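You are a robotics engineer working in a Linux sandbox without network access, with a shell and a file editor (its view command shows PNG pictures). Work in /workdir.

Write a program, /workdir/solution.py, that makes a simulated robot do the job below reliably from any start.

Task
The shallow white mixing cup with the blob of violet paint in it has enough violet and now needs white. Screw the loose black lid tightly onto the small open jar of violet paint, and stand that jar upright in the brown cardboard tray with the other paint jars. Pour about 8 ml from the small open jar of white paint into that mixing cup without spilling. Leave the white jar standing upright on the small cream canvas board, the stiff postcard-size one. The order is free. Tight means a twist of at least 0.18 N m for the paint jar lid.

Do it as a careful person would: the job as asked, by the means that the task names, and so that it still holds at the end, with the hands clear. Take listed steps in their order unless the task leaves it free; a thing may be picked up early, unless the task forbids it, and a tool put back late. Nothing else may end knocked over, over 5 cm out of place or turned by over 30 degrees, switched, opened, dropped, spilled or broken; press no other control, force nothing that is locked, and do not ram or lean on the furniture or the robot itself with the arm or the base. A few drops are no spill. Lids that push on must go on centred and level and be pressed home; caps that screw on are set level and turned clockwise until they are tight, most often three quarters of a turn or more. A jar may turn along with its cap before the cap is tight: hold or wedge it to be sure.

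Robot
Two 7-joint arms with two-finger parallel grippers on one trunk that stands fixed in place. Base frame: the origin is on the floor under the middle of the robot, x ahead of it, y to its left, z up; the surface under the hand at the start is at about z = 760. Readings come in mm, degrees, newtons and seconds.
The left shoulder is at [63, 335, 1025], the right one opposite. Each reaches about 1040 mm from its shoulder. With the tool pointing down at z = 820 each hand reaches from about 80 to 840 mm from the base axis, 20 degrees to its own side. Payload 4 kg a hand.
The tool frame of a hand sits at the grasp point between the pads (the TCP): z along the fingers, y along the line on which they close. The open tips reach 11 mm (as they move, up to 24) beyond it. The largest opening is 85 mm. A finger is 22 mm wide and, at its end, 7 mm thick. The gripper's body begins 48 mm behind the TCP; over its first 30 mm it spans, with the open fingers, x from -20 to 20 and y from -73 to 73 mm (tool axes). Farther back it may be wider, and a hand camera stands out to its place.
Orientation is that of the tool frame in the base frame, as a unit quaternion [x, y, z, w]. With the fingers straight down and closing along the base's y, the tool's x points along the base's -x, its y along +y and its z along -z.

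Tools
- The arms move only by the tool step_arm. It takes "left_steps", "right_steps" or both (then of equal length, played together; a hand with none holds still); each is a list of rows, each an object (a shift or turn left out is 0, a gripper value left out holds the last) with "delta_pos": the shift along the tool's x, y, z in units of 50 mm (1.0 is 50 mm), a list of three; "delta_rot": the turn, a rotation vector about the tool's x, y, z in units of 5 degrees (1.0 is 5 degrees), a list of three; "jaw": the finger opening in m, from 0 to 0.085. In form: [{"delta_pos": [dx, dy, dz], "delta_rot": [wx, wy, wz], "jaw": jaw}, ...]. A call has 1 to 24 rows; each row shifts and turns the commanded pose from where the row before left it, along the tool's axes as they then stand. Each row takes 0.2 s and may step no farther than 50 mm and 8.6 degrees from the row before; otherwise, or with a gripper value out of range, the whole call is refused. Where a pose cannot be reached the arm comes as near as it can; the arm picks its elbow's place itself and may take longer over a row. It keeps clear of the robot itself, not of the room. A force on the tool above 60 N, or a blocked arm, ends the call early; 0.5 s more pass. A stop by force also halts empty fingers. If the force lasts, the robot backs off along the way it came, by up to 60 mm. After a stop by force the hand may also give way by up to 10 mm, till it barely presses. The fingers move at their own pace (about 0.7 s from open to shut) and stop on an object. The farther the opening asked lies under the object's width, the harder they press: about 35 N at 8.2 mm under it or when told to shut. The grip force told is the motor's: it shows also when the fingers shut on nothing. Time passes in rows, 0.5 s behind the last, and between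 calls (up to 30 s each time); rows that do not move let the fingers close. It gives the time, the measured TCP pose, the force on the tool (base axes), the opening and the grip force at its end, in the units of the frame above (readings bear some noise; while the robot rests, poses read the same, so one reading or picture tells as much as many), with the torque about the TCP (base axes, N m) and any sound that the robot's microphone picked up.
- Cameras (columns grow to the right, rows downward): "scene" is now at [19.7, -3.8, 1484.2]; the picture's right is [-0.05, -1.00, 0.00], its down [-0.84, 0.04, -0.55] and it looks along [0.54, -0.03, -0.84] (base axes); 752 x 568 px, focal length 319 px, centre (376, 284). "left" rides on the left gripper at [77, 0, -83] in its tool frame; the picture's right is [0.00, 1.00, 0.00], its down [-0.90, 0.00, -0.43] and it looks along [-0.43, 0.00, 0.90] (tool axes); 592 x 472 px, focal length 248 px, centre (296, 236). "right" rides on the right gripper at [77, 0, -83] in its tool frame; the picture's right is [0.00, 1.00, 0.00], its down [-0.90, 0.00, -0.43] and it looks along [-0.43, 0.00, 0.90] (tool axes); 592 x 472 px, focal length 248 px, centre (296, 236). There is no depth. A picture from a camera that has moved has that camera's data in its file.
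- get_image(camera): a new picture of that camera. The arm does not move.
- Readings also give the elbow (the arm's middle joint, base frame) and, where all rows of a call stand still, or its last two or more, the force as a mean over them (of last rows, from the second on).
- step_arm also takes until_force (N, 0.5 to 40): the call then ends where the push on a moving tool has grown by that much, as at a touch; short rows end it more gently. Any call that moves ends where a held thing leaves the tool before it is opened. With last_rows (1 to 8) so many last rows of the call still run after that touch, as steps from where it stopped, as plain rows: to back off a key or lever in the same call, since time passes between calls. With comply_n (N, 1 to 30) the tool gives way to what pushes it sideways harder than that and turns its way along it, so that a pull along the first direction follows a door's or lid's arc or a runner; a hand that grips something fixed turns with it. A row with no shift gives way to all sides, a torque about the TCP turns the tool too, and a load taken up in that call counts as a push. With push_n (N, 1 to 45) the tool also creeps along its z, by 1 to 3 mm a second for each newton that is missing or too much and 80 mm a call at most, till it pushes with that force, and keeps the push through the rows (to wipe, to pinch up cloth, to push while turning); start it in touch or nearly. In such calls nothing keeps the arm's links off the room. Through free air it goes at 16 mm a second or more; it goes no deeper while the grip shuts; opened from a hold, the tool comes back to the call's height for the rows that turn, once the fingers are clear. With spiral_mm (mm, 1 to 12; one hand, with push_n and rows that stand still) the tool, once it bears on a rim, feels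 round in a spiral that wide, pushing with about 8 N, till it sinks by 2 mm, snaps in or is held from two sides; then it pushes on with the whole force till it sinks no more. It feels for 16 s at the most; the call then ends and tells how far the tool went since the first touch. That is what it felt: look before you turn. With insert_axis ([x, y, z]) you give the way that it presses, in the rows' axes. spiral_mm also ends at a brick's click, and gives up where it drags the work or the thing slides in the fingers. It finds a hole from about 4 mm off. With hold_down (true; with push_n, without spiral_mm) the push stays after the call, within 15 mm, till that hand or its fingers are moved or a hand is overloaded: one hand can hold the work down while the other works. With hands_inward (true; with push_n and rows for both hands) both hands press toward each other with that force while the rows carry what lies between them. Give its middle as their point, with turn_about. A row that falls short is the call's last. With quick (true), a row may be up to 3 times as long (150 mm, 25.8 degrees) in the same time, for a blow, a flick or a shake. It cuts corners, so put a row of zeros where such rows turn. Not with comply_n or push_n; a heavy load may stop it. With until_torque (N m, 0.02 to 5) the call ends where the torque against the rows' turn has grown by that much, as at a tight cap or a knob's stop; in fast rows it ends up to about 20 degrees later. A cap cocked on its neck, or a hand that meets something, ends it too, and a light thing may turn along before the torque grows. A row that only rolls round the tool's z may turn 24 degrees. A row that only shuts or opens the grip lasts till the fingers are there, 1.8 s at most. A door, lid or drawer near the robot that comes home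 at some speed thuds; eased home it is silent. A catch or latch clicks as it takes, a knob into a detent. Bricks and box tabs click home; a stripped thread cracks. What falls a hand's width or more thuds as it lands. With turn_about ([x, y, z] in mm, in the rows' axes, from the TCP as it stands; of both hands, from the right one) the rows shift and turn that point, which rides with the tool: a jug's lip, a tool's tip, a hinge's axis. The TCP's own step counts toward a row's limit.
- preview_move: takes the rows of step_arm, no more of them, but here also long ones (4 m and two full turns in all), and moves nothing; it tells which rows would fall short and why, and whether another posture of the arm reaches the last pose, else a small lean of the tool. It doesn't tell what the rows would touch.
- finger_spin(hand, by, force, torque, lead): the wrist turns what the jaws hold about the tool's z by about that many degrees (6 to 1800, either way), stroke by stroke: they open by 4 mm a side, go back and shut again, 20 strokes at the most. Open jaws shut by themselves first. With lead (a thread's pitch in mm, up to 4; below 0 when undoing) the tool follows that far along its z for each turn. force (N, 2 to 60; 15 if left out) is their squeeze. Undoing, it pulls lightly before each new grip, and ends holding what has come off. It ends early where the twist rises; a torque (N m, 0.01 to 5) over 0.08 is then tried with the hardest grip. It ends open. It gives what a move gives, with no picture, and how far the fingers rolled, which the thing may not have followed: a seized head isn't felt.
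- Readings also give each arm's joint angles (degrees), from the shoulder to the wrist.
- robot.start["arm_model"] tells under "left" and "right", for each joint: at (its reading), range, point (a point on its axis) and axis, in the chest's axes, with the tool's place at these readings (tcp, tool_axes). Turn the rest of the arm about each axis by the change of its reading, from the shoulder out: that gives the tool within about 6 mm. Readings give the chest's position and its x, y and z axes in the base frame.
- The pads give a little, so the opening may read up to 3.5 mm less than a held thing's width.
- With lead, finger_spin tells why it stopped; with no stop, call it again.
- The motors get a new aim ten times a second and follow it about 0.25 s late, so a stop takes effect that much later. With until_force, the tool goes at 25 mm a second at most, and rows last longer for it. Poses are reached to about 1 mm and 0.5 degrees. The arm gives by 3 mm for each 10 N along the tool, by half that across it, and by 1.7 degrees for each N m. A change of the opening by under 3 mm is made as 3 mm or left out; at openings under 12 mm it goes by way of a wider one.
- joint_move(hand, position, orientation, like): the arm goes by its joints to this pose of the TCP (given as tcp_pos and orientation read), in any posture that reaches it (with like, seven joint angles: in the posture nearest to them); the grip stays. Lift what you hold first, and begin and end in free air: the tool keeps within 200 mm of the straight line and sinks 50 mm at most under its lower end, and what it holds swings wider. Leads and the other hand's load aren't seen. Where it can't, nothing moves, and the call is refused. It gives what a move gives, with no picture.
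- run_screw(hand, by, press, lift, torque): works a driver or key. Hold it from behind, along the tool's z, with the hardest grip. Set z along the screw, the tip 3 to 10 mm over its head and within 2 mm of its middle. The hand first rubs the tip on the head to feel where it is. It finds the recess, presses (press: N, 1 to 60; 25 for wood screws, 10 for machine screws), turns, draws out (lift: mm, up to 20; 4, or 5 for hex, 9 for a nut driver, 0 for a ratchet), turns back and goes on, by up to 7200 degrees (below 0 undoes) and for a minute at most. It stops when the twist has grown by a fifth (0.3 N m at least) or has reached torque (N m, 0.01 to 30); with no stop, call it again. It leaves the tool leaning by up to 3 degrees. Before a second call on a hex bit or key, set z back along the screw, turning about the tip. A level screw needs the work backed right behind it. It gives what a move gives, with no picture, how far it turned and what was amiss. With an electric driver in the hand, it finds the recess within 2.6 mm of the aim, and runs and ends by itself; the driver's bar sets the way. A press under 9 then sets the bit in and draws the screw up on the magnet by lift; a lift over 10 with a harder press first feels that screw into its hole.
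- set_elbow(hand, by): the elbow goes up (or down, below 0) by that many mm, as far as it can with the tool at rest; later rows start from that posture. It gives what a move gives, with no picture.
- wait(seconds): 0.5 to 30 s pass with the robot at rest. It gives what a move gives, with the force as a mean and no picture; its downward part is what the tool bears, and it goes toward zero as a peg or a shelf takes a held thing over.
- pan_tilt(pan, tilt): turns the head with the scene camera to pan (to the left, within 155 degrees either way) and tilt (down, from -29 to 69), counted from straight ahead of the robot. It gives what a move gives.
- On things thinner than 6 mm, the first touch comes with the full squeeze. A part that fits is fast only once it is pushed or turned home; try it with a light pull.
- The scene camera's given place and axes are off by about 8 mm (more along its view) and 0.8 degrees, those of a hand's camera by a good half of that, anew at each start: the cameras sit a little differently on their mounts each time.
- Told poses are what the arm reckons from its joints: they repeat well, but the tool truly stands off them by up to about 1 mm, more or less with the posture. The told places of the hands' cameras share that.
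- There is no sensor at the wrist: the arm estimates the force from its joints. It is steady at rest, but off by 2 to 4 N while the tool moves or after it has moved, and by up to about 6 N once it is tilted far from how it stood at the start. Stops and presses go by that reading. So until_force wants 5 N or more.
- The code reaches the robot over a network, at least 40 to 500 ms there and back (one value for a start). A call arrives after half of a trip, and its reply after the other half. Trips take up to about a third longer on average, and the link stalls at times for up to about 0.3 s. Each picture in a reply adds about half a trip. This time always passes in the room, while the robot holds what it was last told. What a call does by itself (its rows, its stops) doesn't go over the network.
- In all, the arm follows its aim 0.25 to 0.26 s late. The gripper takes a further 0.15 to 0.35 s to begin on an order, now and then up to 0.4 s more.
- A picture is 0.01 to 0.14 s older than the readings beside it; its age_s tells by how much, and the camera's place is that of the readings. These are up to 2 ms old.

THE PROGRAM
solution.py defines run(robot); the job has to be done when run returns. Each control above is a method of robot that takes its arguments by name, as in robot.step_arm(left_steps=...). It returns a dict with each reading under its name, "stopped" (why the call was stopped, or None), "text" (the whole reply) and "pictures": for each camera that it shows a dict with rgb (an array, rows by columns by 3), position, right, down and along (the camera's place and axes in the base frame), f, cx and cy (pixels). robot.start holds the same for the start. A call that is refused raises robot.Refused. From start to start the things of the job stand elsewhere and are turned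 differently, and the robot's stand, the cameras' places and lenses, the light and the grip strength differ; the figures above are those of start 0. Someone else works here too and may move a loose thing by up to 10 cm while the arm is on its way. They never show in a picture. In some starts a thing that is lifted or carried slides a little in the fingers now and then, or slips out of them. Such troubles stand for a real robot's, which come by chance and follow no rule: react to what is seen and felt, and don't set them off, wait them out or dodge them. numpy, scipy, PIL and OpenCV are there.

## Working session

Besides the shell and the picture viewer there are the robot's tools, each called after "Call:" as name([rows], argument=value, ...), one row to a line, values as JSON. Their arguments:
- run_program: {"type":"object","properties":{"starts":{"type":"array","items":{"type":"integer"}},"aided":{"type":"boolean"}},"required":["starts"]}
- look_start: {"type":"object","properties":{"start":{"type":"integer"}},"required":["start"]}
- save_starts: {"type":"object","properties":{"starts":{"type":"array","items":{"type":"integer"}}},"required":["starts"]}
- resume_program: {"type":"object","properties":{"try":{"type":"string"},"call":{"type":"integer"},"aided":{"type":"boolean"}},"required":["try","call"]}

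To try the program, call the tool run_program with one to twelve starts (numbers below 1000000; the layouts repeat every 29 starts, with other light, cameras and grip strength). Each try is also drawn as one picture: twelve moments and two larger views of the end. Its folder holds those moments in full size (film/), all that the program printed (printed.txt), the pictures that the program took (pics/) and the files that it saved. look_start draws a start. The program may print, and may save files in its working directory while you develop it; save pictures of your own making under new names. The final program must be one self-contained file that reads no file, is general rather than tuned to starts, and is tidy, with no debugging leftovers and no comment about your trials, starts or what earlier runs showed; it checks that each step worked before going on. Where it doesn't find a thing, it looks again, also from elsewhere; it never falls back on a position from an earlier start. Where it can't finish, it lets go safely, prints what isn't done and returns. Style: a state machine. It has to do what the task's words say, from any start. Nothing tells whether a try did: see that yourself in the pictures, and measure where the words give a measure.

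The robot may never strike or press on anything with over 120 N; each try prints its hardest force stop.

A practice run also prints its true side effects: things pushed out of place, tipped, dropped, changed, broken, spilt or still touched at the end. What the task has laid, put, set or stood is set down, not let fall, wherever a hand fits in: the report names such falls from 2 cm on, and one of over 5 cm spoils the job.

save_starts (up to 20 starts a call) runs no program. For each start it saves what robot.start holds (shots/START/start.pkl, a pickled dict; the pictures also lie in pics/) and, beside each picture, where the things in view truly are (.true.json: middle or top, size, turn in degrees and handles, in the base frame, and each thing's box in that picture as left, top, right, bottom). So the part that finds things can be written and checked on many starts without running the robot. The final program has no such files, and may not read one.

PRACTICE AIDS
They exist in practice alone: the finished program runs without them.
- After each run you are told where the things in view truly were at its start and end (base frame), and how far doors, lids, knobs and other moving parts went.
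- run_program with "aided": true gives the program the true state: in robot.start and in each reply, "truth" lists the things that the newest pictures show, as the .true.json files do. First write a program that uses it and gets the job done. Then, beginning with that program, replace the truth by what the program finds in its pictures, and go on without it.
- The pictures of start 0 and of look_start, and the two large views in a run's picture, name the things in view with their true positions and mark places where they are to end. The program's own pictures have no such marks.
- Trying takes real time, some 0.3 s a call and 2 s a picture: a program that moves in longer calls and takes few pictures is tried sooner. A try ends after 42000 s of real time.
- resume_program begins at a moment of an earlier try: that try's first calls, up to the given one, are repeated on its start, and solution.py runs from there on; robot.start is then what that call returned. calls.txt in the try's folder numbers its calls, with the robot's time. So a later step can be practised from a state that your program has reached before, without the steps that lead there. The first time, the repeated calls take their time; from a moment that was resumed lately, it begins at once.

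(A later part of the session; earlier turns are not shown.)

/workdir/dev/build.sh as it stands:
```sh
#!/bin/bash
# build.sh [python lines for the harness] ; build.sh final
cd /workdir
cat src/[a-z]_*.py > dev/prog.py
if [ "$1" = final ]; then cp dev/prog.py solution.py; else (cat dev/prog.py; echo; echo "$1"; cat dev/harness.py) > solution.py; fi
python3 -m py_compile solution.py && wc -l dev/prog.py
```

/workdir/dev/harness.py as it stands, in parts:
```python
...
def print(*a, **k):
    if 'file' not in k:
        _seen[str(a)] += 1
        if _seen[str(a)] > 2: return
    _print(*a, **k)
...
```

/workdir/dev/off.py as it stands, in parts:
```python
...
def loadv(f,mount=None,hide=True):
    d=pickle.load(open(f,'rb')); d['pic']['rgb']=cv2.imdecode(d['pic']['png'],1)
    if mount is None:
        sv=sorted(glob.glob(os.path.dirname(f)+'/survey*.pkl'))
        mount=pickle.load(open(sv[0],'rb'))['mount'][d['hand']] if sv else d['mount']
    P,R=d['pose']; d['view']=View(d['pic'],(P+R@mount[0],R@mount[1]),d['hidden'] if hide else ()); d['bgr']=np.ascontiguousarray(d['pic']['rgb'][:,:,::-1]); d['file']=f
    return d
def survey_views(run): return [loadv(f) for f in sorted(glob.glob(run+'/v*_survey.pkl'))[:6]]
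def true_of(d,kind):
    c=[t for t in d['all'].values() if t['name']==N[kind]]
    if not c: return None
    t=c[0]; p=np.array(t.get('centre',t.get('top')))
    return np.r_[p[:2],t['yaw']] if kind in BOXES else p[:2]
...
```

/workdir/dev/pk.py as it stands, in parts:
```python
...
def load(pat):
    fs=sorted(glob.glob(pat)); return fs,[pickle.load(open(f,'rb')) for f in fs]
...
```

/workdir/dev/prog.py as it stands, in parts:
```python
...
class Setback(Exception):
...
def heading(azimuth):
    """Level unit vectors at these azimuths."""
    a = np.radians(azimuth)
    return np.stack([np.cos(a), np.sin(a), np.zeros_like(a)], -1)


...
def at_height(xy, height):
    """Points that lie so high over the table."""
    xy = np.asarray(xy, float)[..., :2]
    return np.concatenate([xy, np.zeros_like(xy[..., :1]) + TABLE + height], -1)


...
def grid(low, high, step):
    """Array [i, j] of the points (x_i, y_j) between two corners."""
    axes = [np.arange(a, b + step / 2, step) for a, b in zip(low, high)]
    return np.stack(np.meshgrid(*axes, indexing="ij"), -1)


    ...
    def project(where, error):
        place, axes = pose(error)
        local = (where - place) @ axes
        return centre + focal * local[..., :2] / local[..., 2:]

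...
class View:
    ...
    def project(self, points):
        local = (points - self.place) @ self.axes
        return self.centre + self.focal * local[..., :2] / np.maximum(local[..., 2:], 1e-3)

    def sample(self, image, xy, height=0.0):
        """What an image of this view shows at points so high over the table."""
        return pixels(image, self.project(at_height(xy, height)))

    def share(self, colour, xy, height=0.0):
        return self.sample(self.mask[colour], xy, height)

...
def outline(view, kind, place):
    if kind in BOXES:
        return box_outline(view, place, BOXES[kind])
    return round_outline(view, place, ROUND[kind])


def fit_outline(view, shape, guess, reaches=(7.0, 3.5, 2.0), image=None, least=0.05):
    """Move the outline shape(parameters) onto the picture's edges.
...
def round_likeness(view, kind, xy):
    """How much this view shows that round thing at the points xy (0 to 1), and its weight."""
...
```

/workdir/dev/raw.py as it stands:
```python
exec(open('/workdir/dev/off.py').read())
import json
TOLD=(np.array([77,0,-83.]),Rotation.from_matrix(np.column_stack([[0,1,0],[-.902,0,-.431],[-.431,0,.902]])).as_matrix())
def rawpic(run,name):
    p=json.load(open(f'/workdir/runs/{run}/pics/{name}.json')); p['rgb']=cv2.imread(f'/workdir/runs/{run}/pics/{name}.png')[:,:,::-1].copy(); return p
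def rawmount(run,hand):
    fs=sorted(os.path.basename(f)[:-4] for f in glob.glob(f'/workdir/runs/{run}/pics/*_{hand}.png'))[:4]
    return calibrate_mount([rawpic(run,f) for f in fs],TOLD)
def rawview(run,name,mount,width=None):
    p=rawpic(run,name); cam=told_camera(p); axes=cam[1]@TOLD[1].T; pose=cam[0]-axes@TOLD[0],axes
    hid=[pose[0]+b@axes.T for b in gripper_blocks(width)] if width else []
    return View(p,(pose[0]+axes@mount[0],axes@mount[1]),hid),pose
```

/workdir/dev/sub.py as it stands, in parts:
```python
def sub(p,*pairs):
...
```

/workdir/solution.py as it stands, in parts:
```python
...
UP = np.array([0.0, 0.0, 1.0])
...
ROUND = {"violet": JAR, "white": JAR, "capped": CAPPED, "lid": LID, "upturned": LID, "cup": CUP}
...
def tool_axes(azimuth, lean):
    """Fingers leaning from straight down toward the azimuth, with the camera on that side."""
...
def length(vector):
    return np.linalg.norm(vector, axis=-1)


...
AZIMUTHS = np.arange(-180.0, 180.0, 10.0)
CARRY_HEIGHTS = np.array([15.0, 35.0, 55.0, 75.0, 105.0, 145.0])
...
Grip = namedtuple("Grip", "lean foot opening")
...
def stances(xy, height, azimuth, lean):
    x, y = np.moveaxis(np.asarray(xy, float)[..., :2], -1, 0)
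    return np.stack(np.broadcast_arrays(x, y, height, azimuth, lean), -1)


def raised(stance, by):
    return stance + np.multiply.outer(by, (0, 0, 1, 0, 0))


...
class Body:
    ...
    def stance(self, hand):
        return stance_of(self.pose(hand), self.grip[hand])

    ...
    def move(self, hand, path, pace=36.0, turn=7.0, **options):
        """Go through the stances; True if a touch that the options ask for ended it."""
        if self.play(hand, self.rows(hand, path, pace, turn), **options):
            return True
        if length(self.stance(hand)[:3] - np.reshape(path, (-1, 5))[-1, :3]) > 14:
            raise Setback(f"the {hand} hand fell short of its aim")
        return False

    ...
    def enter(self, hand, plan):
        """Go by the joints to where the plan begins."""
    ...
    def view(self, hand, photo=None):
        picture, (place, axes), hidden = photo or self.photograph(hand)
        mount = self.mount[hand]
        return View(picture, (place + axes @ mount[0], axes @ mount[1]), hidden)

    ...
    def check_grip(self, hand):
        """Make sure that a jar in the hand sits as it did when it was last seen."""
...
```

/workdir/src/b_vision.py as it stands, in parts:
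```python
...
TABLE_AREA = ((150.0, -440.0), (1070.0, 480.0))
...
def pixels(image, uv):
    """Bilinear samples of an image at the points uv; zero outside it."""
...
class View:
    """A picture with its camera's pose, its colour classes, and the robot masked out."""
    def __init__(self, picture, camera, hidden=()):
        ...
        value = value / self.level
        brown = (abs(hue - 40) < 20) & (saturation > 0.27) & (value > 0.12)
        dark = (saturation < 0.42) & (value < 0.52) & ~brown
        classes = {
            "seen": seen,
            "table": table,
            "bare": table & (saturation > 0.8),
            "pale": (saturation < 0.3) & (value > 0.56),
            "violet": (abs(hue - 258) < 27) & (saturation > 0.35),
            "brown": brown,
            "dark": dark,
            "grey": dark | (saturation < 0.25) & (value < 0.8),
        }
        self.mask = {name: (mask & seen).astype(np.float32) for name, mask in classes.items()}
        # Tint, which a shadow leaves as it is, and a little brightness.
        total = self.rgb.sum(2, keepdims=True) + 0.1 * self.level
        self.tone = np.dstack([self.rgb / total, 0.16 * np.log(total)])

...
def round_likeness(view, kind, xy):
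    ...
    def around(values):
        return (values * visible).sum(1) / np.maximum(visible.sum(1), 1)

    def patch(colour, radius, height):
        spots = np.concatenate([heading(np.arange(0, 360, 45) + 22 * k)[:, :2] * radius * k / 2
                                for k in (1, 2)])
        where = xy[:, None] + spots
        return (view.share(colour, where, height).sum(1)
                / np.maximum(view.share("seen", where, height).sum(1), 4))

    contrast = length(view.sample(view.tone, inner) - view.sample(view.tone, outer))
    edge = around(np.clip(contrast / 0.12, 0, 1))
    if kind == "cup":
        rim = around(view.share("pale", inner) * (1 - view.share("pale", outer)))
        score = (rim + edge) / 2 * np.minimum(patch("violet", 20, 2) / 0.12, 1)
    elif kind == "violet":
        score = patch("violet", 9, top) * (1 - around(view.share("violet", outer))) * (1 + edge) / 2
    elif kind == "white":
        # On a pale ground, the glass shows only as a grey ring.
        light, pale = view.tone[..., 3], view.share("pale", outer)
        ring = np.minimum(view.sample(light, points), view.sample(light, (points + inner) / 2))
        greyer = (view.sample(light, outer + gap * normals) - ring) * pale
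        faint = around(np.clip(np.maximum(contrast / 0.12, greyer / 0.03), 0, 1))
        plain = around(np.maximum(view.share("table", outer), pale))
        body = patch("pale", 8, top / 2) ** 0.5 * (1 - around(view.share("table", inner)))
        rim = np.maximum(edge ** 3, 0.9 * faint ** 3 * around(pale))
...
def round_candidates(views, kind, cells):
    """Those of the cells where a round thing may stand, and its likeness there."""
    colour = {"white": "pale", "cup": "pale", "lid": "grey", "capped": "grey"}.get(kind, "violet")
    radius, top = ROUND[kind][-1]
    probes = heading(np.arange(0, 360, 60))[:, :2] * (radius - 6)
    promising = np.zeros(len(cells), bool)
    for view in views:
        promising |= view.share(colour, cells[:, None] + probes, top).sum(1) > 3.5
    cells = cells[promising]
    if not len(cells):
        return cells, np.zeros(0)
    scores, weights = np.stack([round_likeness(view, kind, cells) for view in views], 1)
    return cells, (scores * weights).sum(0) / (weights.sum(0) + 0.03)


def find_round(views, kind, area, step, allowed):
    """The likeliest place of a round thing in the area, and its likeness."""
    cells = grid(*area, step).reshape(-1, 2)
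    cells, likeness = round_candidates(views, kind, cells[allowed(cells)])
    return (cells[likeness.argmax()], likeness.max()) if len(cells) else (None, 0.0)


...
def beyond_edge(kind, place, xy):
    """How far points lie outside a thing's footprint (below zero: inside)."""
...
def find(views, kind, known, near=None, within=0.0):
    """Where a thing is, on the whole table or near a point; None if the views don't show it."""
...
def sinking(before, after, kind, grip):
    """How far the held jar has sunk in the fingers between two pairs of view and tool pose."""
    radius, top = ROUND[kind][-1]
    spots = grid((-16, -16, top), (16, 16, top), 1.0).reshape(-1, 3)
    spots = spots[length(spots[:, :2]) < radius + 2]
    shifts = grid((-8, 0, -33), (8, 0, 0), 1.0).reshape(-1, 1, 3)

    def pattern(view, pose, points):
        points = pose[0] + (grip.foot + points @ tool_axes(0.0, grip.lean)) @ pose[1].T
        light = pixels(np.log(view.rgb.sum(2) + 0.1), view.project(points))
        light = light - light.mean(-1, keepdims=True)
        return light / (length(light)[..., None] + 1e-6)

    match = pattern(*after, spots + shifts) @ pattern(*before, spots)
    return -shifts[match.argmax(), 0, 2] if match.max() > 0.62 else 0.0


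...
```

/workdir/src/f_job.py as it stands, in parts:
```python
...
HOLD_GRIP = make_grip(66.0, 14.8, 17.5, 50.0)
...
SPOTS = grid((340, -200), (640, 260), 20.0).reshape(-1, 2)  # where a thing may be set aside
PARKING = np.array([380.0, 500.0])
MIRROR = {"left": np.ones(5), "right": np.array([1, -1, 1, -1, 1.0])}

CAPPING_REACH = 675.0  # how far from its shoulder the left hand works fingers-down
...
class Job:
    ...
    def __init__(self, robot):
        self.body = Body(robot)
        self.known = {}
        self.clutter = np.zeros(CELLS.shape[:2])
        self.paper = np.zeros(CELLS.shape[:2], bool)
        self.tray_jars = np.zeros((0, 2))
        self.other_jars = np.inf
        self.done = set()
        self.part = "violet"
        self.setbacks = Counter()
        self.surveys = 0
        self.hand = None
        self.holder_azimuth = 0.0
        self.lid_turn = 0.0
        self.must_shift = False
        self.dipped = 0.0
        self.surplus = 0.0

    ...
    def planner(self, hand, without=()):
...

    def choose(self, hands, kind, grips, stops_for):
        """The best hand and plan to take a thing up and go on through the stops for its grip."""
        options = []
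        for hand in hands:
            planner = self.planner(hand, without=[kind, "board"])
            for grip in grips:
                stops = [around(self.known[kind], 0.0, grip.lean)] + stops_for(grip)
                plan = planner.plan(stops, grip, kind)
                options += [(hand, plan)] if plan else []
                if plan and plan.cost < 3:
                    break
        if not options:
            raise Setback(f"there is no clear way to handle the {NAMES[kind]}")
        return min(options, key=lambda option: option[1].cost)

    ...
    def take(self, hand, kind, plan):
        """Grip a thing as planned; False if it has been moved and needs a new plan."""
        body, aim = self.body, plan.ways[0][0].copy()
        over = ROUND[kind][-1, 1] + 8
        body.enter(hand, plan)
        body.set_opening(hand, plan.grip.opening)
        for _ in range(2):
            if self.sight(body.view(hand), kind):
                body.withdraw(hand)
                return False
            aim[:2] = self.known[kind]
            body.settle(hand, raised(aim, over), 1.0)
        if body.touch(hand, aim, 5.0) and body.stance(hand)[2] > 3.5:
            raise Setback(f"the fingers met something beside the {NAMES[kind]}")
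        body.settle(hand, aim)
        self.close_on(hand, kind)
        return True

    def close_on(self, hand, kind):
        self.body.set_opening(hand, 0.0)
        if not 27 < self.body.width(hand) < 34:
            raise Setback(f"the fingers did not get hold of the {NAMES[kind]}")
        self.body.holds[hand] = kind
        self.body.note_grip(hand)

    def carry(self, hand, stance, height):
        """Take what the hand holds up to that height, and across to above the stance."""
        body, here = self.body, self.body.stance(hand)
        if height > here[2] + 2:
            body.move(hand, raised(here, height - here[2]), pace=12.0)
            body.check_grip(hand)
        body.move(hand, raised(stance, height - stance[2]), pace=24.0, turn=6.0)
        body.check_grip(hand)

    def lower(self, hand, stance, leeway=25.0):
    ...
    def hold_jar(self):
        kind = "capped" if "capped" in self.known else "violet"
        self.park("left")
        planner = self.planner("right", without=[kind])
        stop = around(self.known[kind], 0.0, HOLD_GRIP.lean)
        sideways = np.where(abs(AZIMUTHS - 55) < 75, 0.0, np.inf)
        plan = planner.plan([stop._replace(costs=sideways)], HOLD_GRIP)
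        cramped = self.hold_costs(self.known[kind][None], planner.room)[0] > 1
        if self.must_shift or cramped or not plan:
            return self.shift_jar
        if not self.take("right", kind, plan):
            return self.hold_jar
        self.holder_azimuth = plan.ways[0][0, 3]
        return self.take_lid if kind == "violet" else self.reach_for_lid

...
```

View /tmp/a.png

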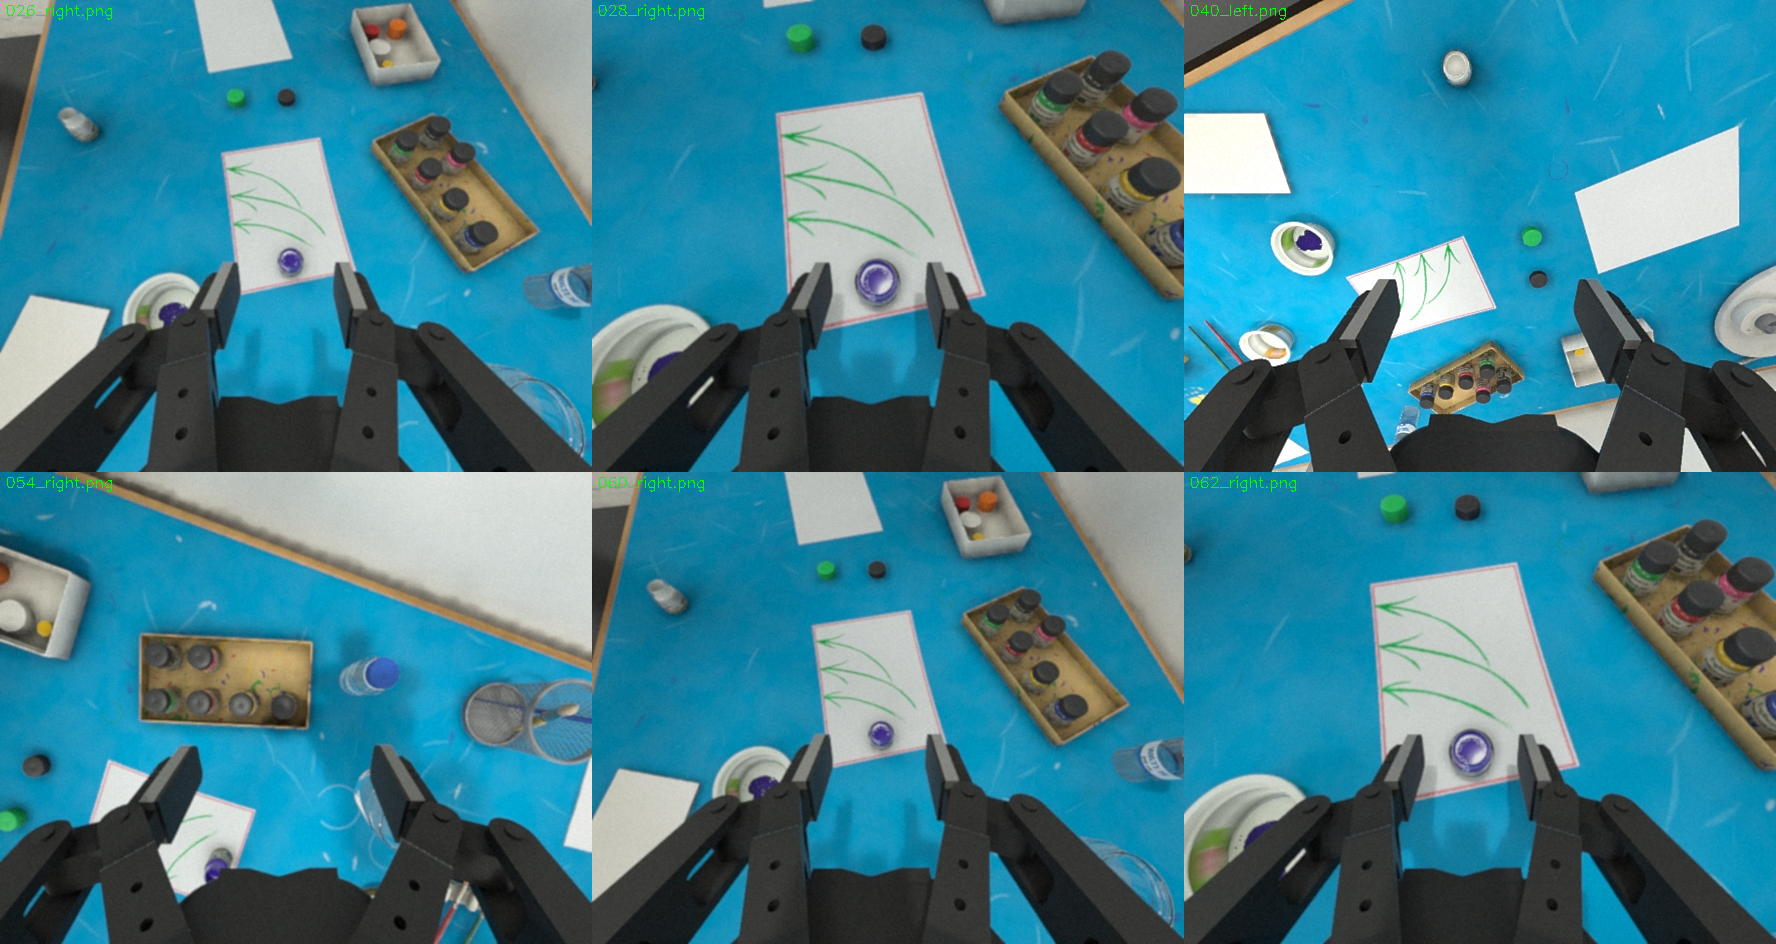

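```bash
cd /workdir && cat > /tmp/t.py <<'E'
exec(open('/workdir/dev/raw.py').read())
run='019_start1005'; m=rawmount(run,'right'); ims=[]
for n in('026','028','062','093','124'):
    v,pose=rawview(run,n+'_right',m,50.)
    c=grid((549,-93),(569,-73),1.).reshape(-1,2); s,w=round_likeness(v,'violet',c); xy=fit_outline(v,lambda p:outline(v,'violet',p),np.array([559,-83.]))[0]
    print(n,xy.round(1),s.max().round(2),[float(v.share('violet',xy+r*heading(np.arange(0,360,15))[:,:2],38).mean().round(2)) for r in range(0,17)])
    hsv=cv2.cvtColor(v.rgb,cv2.COLOR_RGB2HSV)
    for r in(0,3,6,8,10,12): print('   ',r,np.percentile(v.sample(hsv,xy+r*heading(np.arange(0,360,15))[:,:2],38),[10,50,90],axis=0).T.round(2).tolist())
    u=v.project(at_height(xy,38)).round().astype(int)
    cr=lambda im:cv2.resize(im[u[1]-35:u[1]+35,u[0]-35:u[0]+35],None,fx=4,fy=4,interpolation=0)
    ims.append(np.vstack([cr((v.rgb[...,::-1]*255).astype(np.uint8)),cr(np.dstack([v.mask['violet'],v.mask['pale'],v.mask['dark']]).astype(np.uint8)*255)]))
cv2.imwrite('/tmp/a.png',np.hstack(ims))
E
python3 /tmp/t.py; ls dev/
```

```text
026 [558.1 -83.4] 0.77 [1.0, 1.0, 1.0, 0.8700000047683716, 0.7900000214576721, 0.6800000071525574, 0.5899999737739563, 0.5400000214576721, 0.5299999713897705, 0.5899999737739563, 0.5699999928474426, 0.4000000059604645, 0.28999999165534973, 0.2199999988079071, 0.17000000178813934, 0.1599999964237213, 0.12999999523162842]
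    0 [[253.28, 253.28, 253.28], [0.68, 0.68, 0.68], [0.54, 0.54, 0.54]]
    3 [[248.83, 252.21, 253.77], [0.4, 0.66, 0.7], [0.53, 0.55, 0.58]]
    6 [[244.95, 250.62, 253.14], [0.15, 0.47, 0.68], [0.55, 0.58, 0.79]]
    8 [[241.14, 248.93, 251.87], [0.18, 0.38, 0.64], [0.54, 0.6, 0.65]]
    10 [[232.41, 246.78, 249.72], [0.14, 0.38, 0.54], [0.52, 0.56, 0.6]]
    12 [[195.5, 237.74, 247.02], [0.04, 0.24, 0.48], [0.53, 0.63, 0.71]]
028 [558.6 -84. ] 0.47 [1.0, 1.0, 1.0, 0.8299999833106995, 0.75, 0.6100000143051147, 0.2800000011920929, 0.15000000596046448, 0.0, 0.10000000149011612, 0.46000000834465027, 0.38999998569488525, 0.1599999964237213, 0.1599999964237213, 0.10999999940395355, 0.0, 0.0]
    0 [[252.19, 252.19, 252.19], [0.5, 0.5, 0.5], [0.6, 0.6, 0.6]]
    3 [[249.95, 251.15, 251.7], [0.33, 0.51, 0.57], [0.54, 0.57, 0.66]]
    6 [[246.75, 248.94, 250.82], [0.12, 0.3, 0.42], [0.57, 0.62, 0.8]]
    8 [[233.8, 246.54, 249.19], [0.03, 0.16, 0.31], [0.61, 0.77, 0.86]]
    10 [[239.35, 244.34, 249.05], [0.12, 0.35, 0.51], [0.47, 0.56, 0.75]]
    12 [[213.15, 241.09, 246.69], [0.08, 0.22, 0.41], [0.46, 0.55, 0.59]]
062 [558.1 -86.4] 0.45 [1.0, 0.9300000071525574, 0.7200000286102295, 0.6499999761581421, 0.6200000047683716, 0.5699999928474426, 0.41999998688697815, 0.25, 0.15000000596046448, 0.1899999976158142, 0.18000000715255737, 0.2800000011920929, 0.4300000071525574, 0.1599999964237213, 0.0, 0.0, 0.0]
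    0 [[251.92, 251.92, 251.92], [0.43, 0.43, 0.43], [0.63, 0.63, 0.63]]
    3 [[248.41, 250.65, 252.13], [0.21, 0.44, 0.55], [0.57, 0.61, 0.73]]
    6 [[237.57, 249.08, 250.73], [0.03, 0.33, 0.51], [0.53, 0.61, 0.86]]
    8 [[243.12, 246.56, 248.87], [0.08, 0.24, 0.36], [0.57, 0.65, 0.81]]
    10 [[236.63, 245.11, 247.11], [0.14, 0.24, 0.44], [0.55, 0.66, 0.79]]
    12 [[227.97, 240.14, 246.18], [0.12, 0.33, 0.46], [0.46, 0.51, 0.56]]
093 [558.3 -84.2] 0.57 [1.0, 1.0, 1.0, 1.0, 0.8500000238418579, 0.7300000190734863, 0.3400000035762787, 0.20000000298023224, 0.05999999865889549, 0.1599999964237213, 0.5299999713897705, 0.3400000035762787, 0.20999999344348907, 0.17000000178813934, 0.07999999821186066, 0.0, 0.0]
    0 [[251.86, 251.86, 251.86], [0.55, 0.55, 0.55], [0.59, 0.59, 0.59]]
    3 [[250.96, 251.79, 252.73], [0.4, 0.56, 0.59], [0.55, 0.58, 0.65]]
    6 [[247.15, 249.31, 250.56], [0.19, 0.31, 0.48], [0.57, 0.63, 0.74]]
    8 [[240.17, 245.99, 248.46], [0.07, 0.17, 0.34], [0.63, 0.76, 0.85]]
    10 [[241.59, 246.6, 248.53], [0.14, 0.35, 0.51], [0.45, 0.57, 0.77]]
    12 [[212.32, 238.29, 246.83], [0.07, 0.21, 0.44], [0.46, 0.55, 0.6]]
124 [558.3 -85.2] 0.82 [1.0, 1.0, 1.0, 1.0, 1.0, 1.0, 0.9800000190734863, 0.7900000214576721, 0.6399999856948853, 0.5899999737739563, 0.46000000834465027, 0.4399999976158142, 0.3199999928474426, 0.11999999731779099, 0.0, 0.0, 0.0]
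    0 [[253.35, 253.35, 253.35], [0.67, 0.67, 0.67], [0.58, 0.58, 0.58]]
    3 [[252.77, 253.48, 254.14], [0.63, 0.69, 0.72], [0.55, 0.57, 0.6]]
    6 [[249.26, 251.78, 252.62], [0.46, 0.56, 0.63], [0.54, 0.56, 0.6]]
    8 [[243.93, 249.14, 250.68], [0.24, 0.38, 0.5], [0.57, 0.62, 0.68]]
    10 [[240.46, 247.52, 249.05], [0.25, 0.33, 0.45], [0.48, 0.61, 0.7]]
    12 [[199.98, 241.63, 247.5], [0.06, 0.26, 0.48], [0.47, 0.54, 0.59]]
E.npy
S.npy
S2.npy
a.png
b.png
build.sh
c.sh
col.py
crop.py
dome.py
e1.py
e2.py
e3.py
e4.py
exp_pour.py
fake.py
fing.py
fing2.py
fing3.py
force.txt
harness.py
kin.py
lib0.py
m0.png
m1.png
m2.png
mont.py
off.py
pairs.pkl
pairs.py
pk.py
pokes.py
pool_view.py
pourseq.py
prog.py
q.py
raw.py
rawshow.py
show.py
slips.py
strokes.py
sub.py
sum.py
t_arm.py
t_bias.py
t_clut.py
t_find.py
t_fit.py
t_jars.py
t_ov.py
t_ov2.py
t_plan.py
t_plan2.py
t_seat.py
t_slide.py
t_slide2.py
t_stow.py
t_tr.py
t_up.py
tab.py
```

View /tmp/a.png

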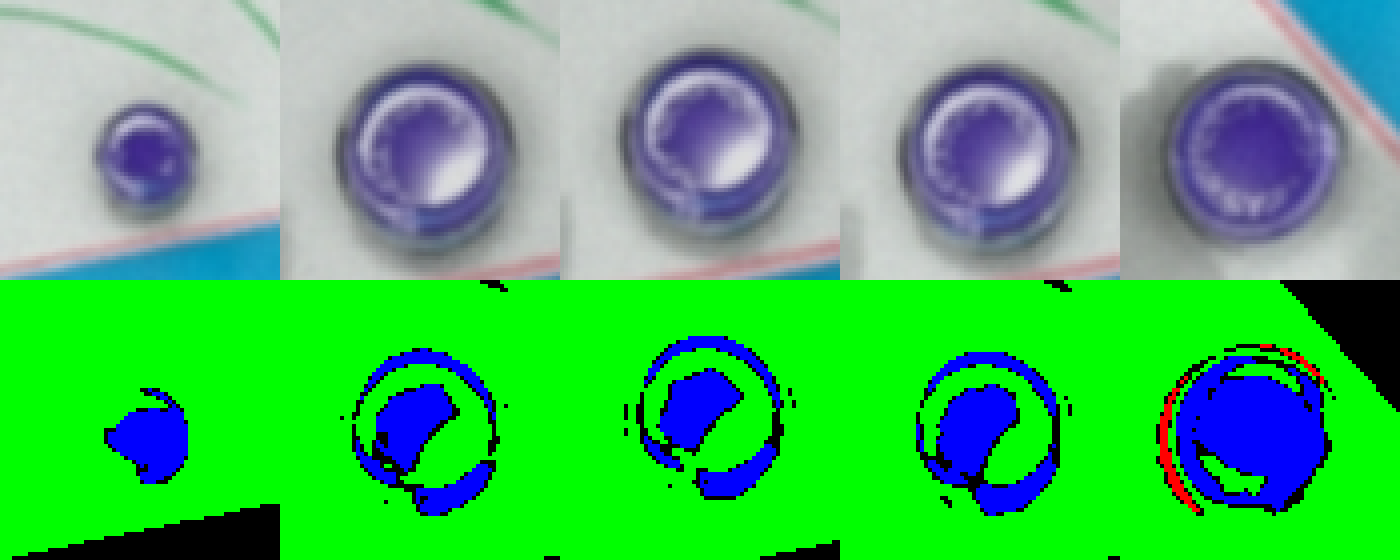

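```bash
cd /workdir && cat dev/sub.py && cp solution.py dev/final_019.py && python3 - <<'E'
exec(open('/workdir/dev/sub.py').read())
sub('src/b_vision.py',
('''            "violet": (abs(hue - 258) < 27) & (saturation > 0.35),
''','''            "violet": (abs(hue - 258) < 27) & (saturation > 0.35),
            "lilac": (abs(hue - 258) < 27) & (saturation > 0.13),
'''),
('''        score = patch("violet", 9, top) * (1 - around(view.share("violet", outer))) * (1 + edge) / 2
''','''        # Glare turns much of the paint in the mouth pale.
        paint = np.minimum(patch("lilac", 9, top), 2.5 * patch("violet", 9, top))
        score = paint * (1 - around(view.share("violet", outer))) * (1 + edge) / 2
'''),
('''"capped": "grey"}.get(kind, "violet")''','''"capped": "grey"}.get(kind, "lilac")'''),
('''    spots = grid((-16, -16, top), (16, 16, top), 1.0).reshape(-1, 3)
    spots = spots[length(spots[:, :2]) < radius + 2]
    shifts = grid((-8, 0, -33), (8, 0, 0), 1.0).reshape(-1, 1, 3)

    def pattern(view, pose, points):
        points = pose[0] + (grip.foot + points @ tool_axes(0.0, grip.lean)) @ pose[1].T
        light = pixels(np.log(view.rgb.sum(2) + 0.1), view.project(points))
        light = light - light.mean(-1, keepdims=True)
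        return light / (length(light)[..., None] + 1e-6)

    match = pattern(*after, spots + shifts) @ pattern(*before, spots)
    return -shifts[match.argmax(), 0, 2] if match.max() > 0.62 else 0.0
''','''    radii = np.arange(6.0, radius + 2.5, 0.75)[:, None, None]
    rings = radii * heading(np.arange(0.0, 360.0, 15.0)) + top * UP
    shifts = grid((-8, 0, -33), (8, 0, 0), 1.0).reshape(-1, 1, 1, 3)

    def edges(view, pose, points):
        points = pose[0] + (grip.foot + points @ tool_axes(0.0, grip.lean)) @ pose[1].T
        steps = np.diff(pixels(np.log(view.rgb.sum(2) + 0.1), view.project(points)), axis=-2)
        steps = (steps / (abs(steps) + 0.3)).reshape(*steps.shape[:-2], -1)
        return steps / (length(steps)[..., None] + 1e-6)

    match = edges(*after, rings + shifts) @ edges(*before, rings)
    return -shifts.reshape(-1, 3)[match.argmax(), 2] if match.max() > 0.42 else 0.0
'''))
sub('src/f_job.py',
('''        self.must_shift = False
        self.dipped''','''        self.must_shift = False
        self.failed_sides = []
        self.dipped'''),
('''    def choose(self, hands''','''    def grip_stop(self, kind, grip):
        """A stop at a thing, rather not from a side where taking it has just failed."""
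        stop = around(self.known[kind], 0.0, grip.lean)
        apart = abs((AZIMUTHS[:, None] - self.failed_sides + 180) % 360 - 180)
        return stop._replace(costs=stop.costs + (apart < 15).sum(1))

    def choose(self, hands'''),
('''                stops = [around(self.known[kind], 0.0, grip.lean)] + stops_for(grip)
                plan = planner.plan(stops, grip, kind)
''','''                plan = planner.plan([self.grip_stop(kind, grip)] + stops_for(grip), grip, kind)
'''),
('''        over = ROUND[kind][-1, 1] + 8
        body.enter(hand, plan)
''','''        over = ROUND[kind][-1, 1] + 8
        self.failed_sides.append(aim[3])
        body.enter(hand, plan)
'''),
('''        self.close_on(hand, kind)
        return True
''','''        self.close_on(hand, kind)
        self.failed_sides.clear()
        return True
'''),
('''        """Take what the hand holds up to that height, and across to above the stance."""
''','''        """Take what the hand holds up to that height, and across to above the stance.

        A low way is taken in stages, since a jar that has slid would drag paper along.
        """
'''),
('''        body.move(hand, raised(stance, height - stance[2]), pace=24.0, turn=6.0)
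        body.check_grip(hand)
''','''        end = raised(stance, height - stance[2])
        start = stances(here, height, end[3] + (here[3] - end[3] + 180) % 360 - 180, here[4])
        stages = 1 + int(length(end[:2] - start[:2]) / STAGE) * (height < CARRY_HEIGHTS[2])
        for stage in np.linspace(start, end, stages + 1)[1:]:
            body.move(hand, stage, pace=24.0, turn=6.0)
            body.check_grip(hand)
'''),
('''        stop = around(self.known[kind], 0.0, HOLD_GRIP.lean)
        sideways = np.where(abs(AZIMUTHS - 55) < 75, 0.0, np.inf)
''','''        stop = self.grip_stop(kind, HOLD_GRIP)
        sideways = np.where(abs(AZIMUTHS - 55) < 75, stop.costs, np.inf)
'''),
('''PARKING = np.array([380.0, 500.0])
''','''PARKING = np.array([380.0, 500.0])
STAGE = 40.0  # how far a thing is carried low between two looks at it
'''))
E
cat > /tmp/t.py <<'E'
exec(open('/workdir/dev/raw.py').read())
D=pickle.load(open('dev/pairs.pkl','rb'))
def mk(d): v=View.__new__(View); v.__dict__.update(d); return v
R=[(d['true'],sinking((mk(d['a'][0]),d['a'][1]),(mk(d['b'][0]),d['b'][1]),d['kind'],Grip(*d['grip']))) for d in D]
print([(round(a,1),b) for a,b in R if a>4 or b>3])
run='019_start1005'; m=rawmount(run,'right')
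for n in('026','028','062','093','124'):
    v,pose=rawview(run,n+'_right',m,50.); p=np.array([559,-83.])
    print(n,find_round([v],'violet',(p-135,p+135),3.,lambda c:np.ones(len(c),bool)),find([v],'violet',{},p,135))
rows=[]
for run in sorted(glob.glob('runs/01[2-8]_*')):
    V=survey_views(run)
    if len(V)<6: continue
    t=true_of(V[-1],'violet'); sv=pickle.load(open(sorted(glob.glob(run+'/survey*.pkl'))[0],'rb'))
    if t is None: continue
    cells=grid(*TABLE_AREA,4.).reshape(-1,2)
    for k in('tray','cup'): cells=cells[beyond_edge(k,sv['known'][k],cells)>8]
    c,l=round_candidates([d['view'] for d in V],'violet',cells); near=length(c-t)<25
    rows.append((l[near].max(initial=0),l[~near].max(initial=0),length(c[l.argmax()]-t)))
rows=np.array(rows); print(len(rows),np.percentile(rows,[0,10,50,90,100],axis=0).round(2))
rows=[]
for f in sorted(glob.glob('runs/01[2-8]_*/v*_hold_jar.pkl')+glob.glob('runs/01[2-8]_*/v*_shift_jar.pkl')):
    d=loadv(f)
    if d['holds'][d['hand']] or 'violet' not in d['known']: continue
    t=true_of(d,'violet'); p=find([d['view']],'violet',d['known'],t,135.)
    rows.append((find_round([d['view']],'violet',(t-30,t+30),3.,lambda c:np.ones(len(c),bool))[1],99 if p is None else length(p-t)))
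rows=np.array(rows); print(len(rows),np.percentile(rows,[0,2,10,50,90,98,100],axis=0).round(2))
E
python3 /tmp/t.py
```

```text
def sub(p,*pairs):
    p='/workdir/'+p; s=open(p).read()
    for a,b in pairs:
        if isinstance(a,tuple):
            i=s.index(a[0]); j=s.index(a[1],i) if a[1] else len(s); s=s[:i]+b+s[j:]
        else:
            assert s.count(a)==1,(p,a,s.count(a)); s=s.replace(a,b)
    open(p,'w').write(s)
[(np.float64(14.7), np.float64(16.0)), (np.float64(15.5), np.float64(12.0)), (np.float64(6.2), np.float64(6.0)), (15.0, np.float64(13.0))]
026 (array([559., -83.]), np.float64(0.8979101635426563)) [558.10425035 -83.3870574 ]
028 (array([559., -83.]), np.float64(0.8019084417961873)) [558.63879526 -84.01381269]
062 (array([559., -83.]), np.float64(0.8204126917104759)) [558.14957589 -86.41685863]
093 (array([559., -83.]), np.float64(0.880524209794168)) [558.27633969 -84.15037741]
124 (array([559., -83.]), np.float64(0.9362653802304783)) [558.28235002 -85.21941861]
57 [[0.7  0.09 1.  ]
 [0.78 0.12 1.  ]
 [0.85 0.15 1.41]
 [0.9  0.2  3.34]
 [0.92 0.35 4.47]]
178 [[0.86 0.12]
 [0.88 0.39]
 [0.91 0.6 ]
 [0.96 1.35]
 [0.98 2.48]
 [0.98 3.4 ]
 [0.98 4.65]]
```

```bash
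cd /workdir && dev/build.sh "_EXTRA=('pool_volume','sinking')"
```

```text
1749 dev/prog.py
```

Call:
run_program(starts=[1004,1005,1009,1006], aided=true)

```text
start 1004: the program ran to its end; ended at 425 s after 236 calls; force stops 0; side effects: none; picture: runs/020_start1004/film.png
truly, at the start (base frame, mm): violet paint jar middle [523.0, 101.0, 779.0], turned 94.0 degrees; paint tray top [860.0, 14.0, 761.0], turned 74.0 degrees; white paint jar middle [405.0, 186.0, 779.0], turned -1.0 degrees; mixing cup middle [367.0, -38.0, 775.0], turned -169.0 degrees; postcard-size canvas board middle [416.0, -198.0, 762.0], turned -15.0 degrees; blank drawing sheet middle [595.0, 335.0, 760.0], its own corners [[514.0, 434.0, 760.0], [529.0, 225.0, 760.0], [676.0, 235.0, 760.0], [662.0, 445.0, 760.0]], 100% lying open; bottle cap middle [570.0, 150.0, 766.0], turned -90.0 degrees; paint jar lid middle [650.0, 140.0, 765.0], turned -90.0 degrees; grass painting middle [611.0, -51.0, 760.0], its own corners [[537.0, 53.0, 760.0], [540.0, -158.0, 760.0], [688.0, -155.0, 760.0], [687.0, 55.0, 760.0]], 100% lying open; pen drawer middle [454.0, 330.0, 656.0], slid to 0.0 (shut 0.0, open 320.0); desk fan vanes middle [843.0, 487.0, 1025.0], turned to 0.0 degrees (shut 0.0, open 180.0); pen cap middle [675.0, 543.0, 766.0], turned 5.0 degrees; spare mixing cup middle [610.0, -355.0, 775.0], turned -50.0 degrees
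truly, at the end (base frame, mm): violet paint jar middle [855.0, 64.0, 781.0], turned 24.0 degrees; paint tray top [860.0, 14.0, 761.0], turned 74.0 degrees; white paint jar middle [420.0, -199.0, 783.0], turned -29.0 degrees; mixing cup middle [367.0, -38.0, 775.0], turned -169.0 degrees; postcard-size canvas board middle [416.0, -198.0, 762.0], turned -15.0 degrees; wide flat paintbrush middle [410.0, -526.0, 764.0], turned -90.0 degrees; grass painting middle [611.0, -51.0, 760.0], its own corners [[537.0, 53.0, 760.0], [540.0, -158.0, 760.0], [688.0, -155.0, 760.0], [687.0, 55.0, 760.0]], 100% lying open; spare mixing cup middle [610.0, -355.0, 775.0], turned -50.0 degrees; sponge middle [580.0, -610.0, 776.0]; fine liner brush middle [620.0, -490.0, 770.0], turned 0.0 degrees; round paintbrush middle [622.0, -450.0, 771.0], turned 0.0 degrees; bottle cap middle [570.0, 150.0, 766.0], turned -90.0 degrees; water jar middle [770.0, -305.0, 804.0], turned -90.0 degrees; spare paint drawer middle [453.0, -430.0, 656.0], slid to 0.0 (shut 0.0, open 320.0); brush rest middle [675.0, -470.0, 770.0], turned -90.0 degrees; pink paint jar middle [827.0, -3.0, 781.0], turned 52.0 degrees
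truly, parts that move: pen drawer slides from 0 (shut) to 320 (open) mm: 0 at the start, 0 to 0 on the way, 0 at the end; desk fan vanes turns from 0 (shut) to 180 (open) degrees: 0 at the start, 0 to 0 on the way, 0 at the end; spare paint drawer slides from 0 (shut) to 320 (open) mm: 0 at the start, 0 to 0 on the way, 0 at the end
The job is done.

start 1005: the program ran to its end; ended at 554 s after 278 calls; force stops 0; side effects: none; picture: runs/020_start1005/film.png
truly, at the start (base frame, mm): violet paint jar middle [559.0, -83.0, 779.0], turned 51.0 degrees; paint tray top [791.0, -14.0, 761.0], turned -73.0 degrees; white paint jar middle [288.0, 176.0, 779.0], turned -36.0 degrees; mixing cup middle [416.0, -116.0, 775.0], turned 163.0 degrees; postcard-size canvas board middle [268.0, -152.0, 762.0], turned -110.0 degrees; bottle cap middle [520.0, 200.0, 766.0], turned -90.0 degrees; paint jar lid middle [600.0, 190.0, 765.0], turned -90.0 degrees; blank drawing sheet middle [545.0, 385.0, 760.0], its own corners [[464.0, 484.0, 760.0], [479.0, 275.0, 760.0], [626.0, 285.0, 760.0], [612.0, 495.0, 760.0]], 100% lying open; grass painting middle [561.0, -1.0, 760.0], its own corners [[487.0, 103.0, 760.0], [490.0, -108.0, 760.0], [638.0, -105.0, 760.0], [637.0, 105.0, 760.0]], 100% lying open; small bottle cap middle [778.0, 221.0, 769.0], turned -10.0 degrees; paint jar lid middle [743.0, 50.0, 796.0], turned -65.0 degrees; wide bottle cap middle [778.0, 268.0, 768.0], turned -50.0 degrees; bottle cap middle [778.0, 315.0, 768.0], turned -90.0 degrees; green paint jar middle [743.0, 50.0, 781.0], turned -65.0 degrees; spare mixing cup middle [560.0, -305.0, 775.0], turned -50.0 degrees; cap tub middle [800.0, 270.0, 775.0], turned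 -90.0 degrees
truly, at the end (base frame, mm): violet paint jar middle [822.0, -46.0, 781.0], turned 49.0 degrees; paint tray top [791.0, -14.0, 761.0], turned -73.0 degrees; white paint jar middle [271.0, -152.0, 783.0], turned -46.0 degrees; mixing cup middle [416.0, -116.0, 775.0], turned 163.0 degrees; postcard-size canvas board middle [268.0, -152.0, 762.0], turned -110.0 degrees; spare mixing cup middle [560.0, -305.0, 775.0], turned -50.0 degrees; blank drawing sheet middle [545.0, 385.0, 760.0], its own corners [[464.0, 484.0, 760.0], [479.0, 275.0, 760.0], [626.0, 285.0, 760.0], [612.0, 495.0, 760.0]], 100% lying open; wide flat paintbrush middle [360.0, -476.0, 764.0], turned -90.0 degrees; pen cap middle [625.0, 593.0, 766.0], turned 5.0 degrees; grass painting middle [561.0, -1.0, 760.0], its own corners [[487.0, 103.0, 760.0], [490.0, -108.0, 760.0], [638.0, -105.0, 760.0], [637.0, 105.0, 760.0]], 100% lying open; sketch pen middle [620.0, 646.0, 765.0], turned 5.0 degrees; desk fan vanes middle [793.0, 537.0, 1025.0], turned to 0.0 degrees (shut 0.0, open 180.0); bottle cap middle [520.0, 200.0, 766.0], turned -90.0 degrees; brush rest middle [625.0, -420.0, 770.0], turned -90.0 degrees
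truly, parts that move: desk fan vanes turns from 0 (shut) to 180 (open) degrees: 0 at the start, 0 to 0 on the way, 0 at the end
Setback: the violet jar is not where it was.
The job is done.

start 1009: the program ran to its end; ended at 636 s after 290 calls; force stops 0; side effects: none; picture: runs/020_start1009/film.png
truly, at the start (base frame, mm): violet paint jar middle [725.0, -63.0, 779.0], turned -94.0 degrees; paint tray top [850.0, 64.0, 761.0], turned -89.0 degrees; white paint jar middle [394.0, -20.0, 779.0], turned 57.0 degrees; mixing cup middle [366.0, 111.0, 775.0], turned 108.0 degrees; postcard-size canvas board middle [350.0, -288.0, 762.0], turned -170.0 degrees; bottle cap middle [570.0, 200.0, 766.0], turned -90.0 degrees; spare mixing cup middle [610.0, -305.0, 775.0], turned -50.0 degrees; paint jar lid middle [650.0, 190.0, 765.0], turned -90.0 degrees; grass painting middle [611.0, -1.0, 760.0], its own corners [[537.0, 103.0, 760.0], [540.0, -108.0, 760.0], [688.0, -105.0, 760.0], [687.0, 105.0, 760.0]], 100% lying open
truly, at the end (base frame, mm): violet paint jar middle [870.0, 1.0, 781.0], turned -147.0 degrees; paint tray top [850.0, 64.0, 761.0], turned -88.0 degrees; white paint jar middle [348.0, -287.0, 783.0], turned 6.0 degrees; mixing cup middle [366.0, 111.0, 775.0], turned 108.0 degrees; postcard-size canvas board middle [350.0, -288.0, 762.0], turned -170.0 degrees; wide flat paintbrush middle [410.0, -476.0, 764.0], turned -90.0 degrees; spare mixing cup middle [610.0, -305.0, 775.0], turned -50.0 degrees; spare paint drawer middle [453.0, -380.0, 656.0], slid to 0.0 (shut 0.0, open 320.0); sponge middle [580.0, -560.0, 776.0]; round paintbrush middle [622.0, -400.0, 771.0], turned 0.0 degrees; fine liner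 brush middle [620.0, -440.0, 770.0], turned 0.0 degrees; brush rest middle [675.0, -420.0, 770.0], turned -90.0 degrees; grass painting middle [613.0, 1.0, 760.0], its own corners [[537.0, 102.0, 760.0], [546.0, -109.0, 760.0], [693.0, -101.0, 760.0], [687.0, 108.0, 760.0]], 100% lying open; water jar middle [770.0, -255.0, 804.0], turned -90.0 degrees
truly, parts that move: spare paint drawer slides from 0 (shut) to 320 (open) mm: 0 at the start, 0 to 0 on the way, 0 at the end; pen drawer slides from 0 (shut) to 320 (open) mm: 0 at the start, 0 to 0 on the way, 0 at the end
Setback: the capped violet jar slipped out of the left hand.
The job is done.

start 1006: the program ran to its end; ended at 533 s after 265 calls; force stops 0; side effects: none; picture: runs/020_start1006/film.png
truly, at the start (base frame, mm): violet paint jar middle [549.0, -92.0, 779.0], turned 59.0 degrees; paint tray top [779.0, -9.0, 761.0], turned 175.0 degrees; white paint jar middle [368.0, 14.0, 779.0], turned -3.0 degrees; mixing cup middle [287.0, 58.0, 775.0], turned 175.0 degrees; postcard-size canvas board middle [239.0, -186.0, 762.0], turned 121.0 degrees; bottle cap middle [520.0, 200.0, 766.0], turned -90.0 degrees; spare mixing cup middle [560.0, -305.0, 775.0], turned -50.0 degrees; paint jar lid middle [600.0, 190.0, 765.0], turned -90.0 degrees; grass painting middle [561.0, -1.0, 760.0], its own corners [[487.0, 103.0, 760.0], [490.0, -108.0, 760.0], [638.0, -105.0, 760.0], [637.0, 105.0, 760.0]], 100% lying open; round paintbrush middle [572.0, -400.0, 771.0], turned 0.0 degrees; water jar middle [720.0, -255.0, 804.0], turned -90.0 degrees; blank drawing sheet middle [545.0, 385.0, 760.0], its own corners [[464.0, 484.0, 760.0], [479.0, 275.0, 760.0], [626.0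, 285.0, 760.0], [612.0, 495.0, 760.0]], 100% lying open; fine liner brush middle [570.0, -440.0, 770.0], turned 0.0 degrees; wide flat paintbrush middle [360.0, -476.0, 764.0], turned -90.0 degrees; brush rest middle [625.0, -420.0, 770.0], turned -90.0 degrees; paint jar lid middle [706.0, 24.0, 796.0], turned 170.0 degrees
truly, at the end (base frame, mm): violet paint jar middle [724.0, -18.0, 781.0], turned 76.0 degrees; paint tray top [779.0, -9.0, 761.0], turned 175.0 degrees; white paint jar middle [234.0, -183.0, 783.0], turned 35.0 degrees; mixing cup middle [287.0, 58.0, 775.0], turned 175.0 degrees; postcard-size canvas board middle [239.0, -186.0, 762.0], turned 121.0 degrees; wide flat paintbrush middle [360.0, -476.0, 764.0], turned -90.0 degrees; blank drawing sheet middle [545.0, 385.0, 760.0], its own corners [[464.0, 484.0, 760.0], [479.0, 275.0, 760.0], [626.0, 285.0, 760.0], [612.0, 495.0, 760.0]], 100% lying open; spare mixing cup middle [560.0, -305.0, 775.0], turned -50.0 degrees; pen cap middle [625.0, 593.0, 766.0], turned 5.0 degrees; sketch pen middle [620.0, 646.0, 765.0], turned 5.0 degrees; grass painting middle [564.0, 0.0, 760.0], its own corners [[492.0, 104.0, 760.0], [492.0, -107.0, 760.0], [639.0, -106.0, 760.0], [642.0, 104.0, 760.0]], 100% lying open; desk fan vanes middle [793.0, 537.0, 1025.0], turned to 0.0 degrees (shut 0.0, open 180.0); bottle cap middle [520.0, 200.0, 766.0], turned -90.0 degrees; brush rest middle [625.0, -420.0, 770.0], turned -90.0 degrees
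truly, parts that move: desk fan vanes turns from 0 (shut) to 180 (open) degrees: 0 at the start, 0 to 0 on the way, 0 at the end
Setback: the capped violet jar has slid in the right hand.
The job is done.
```

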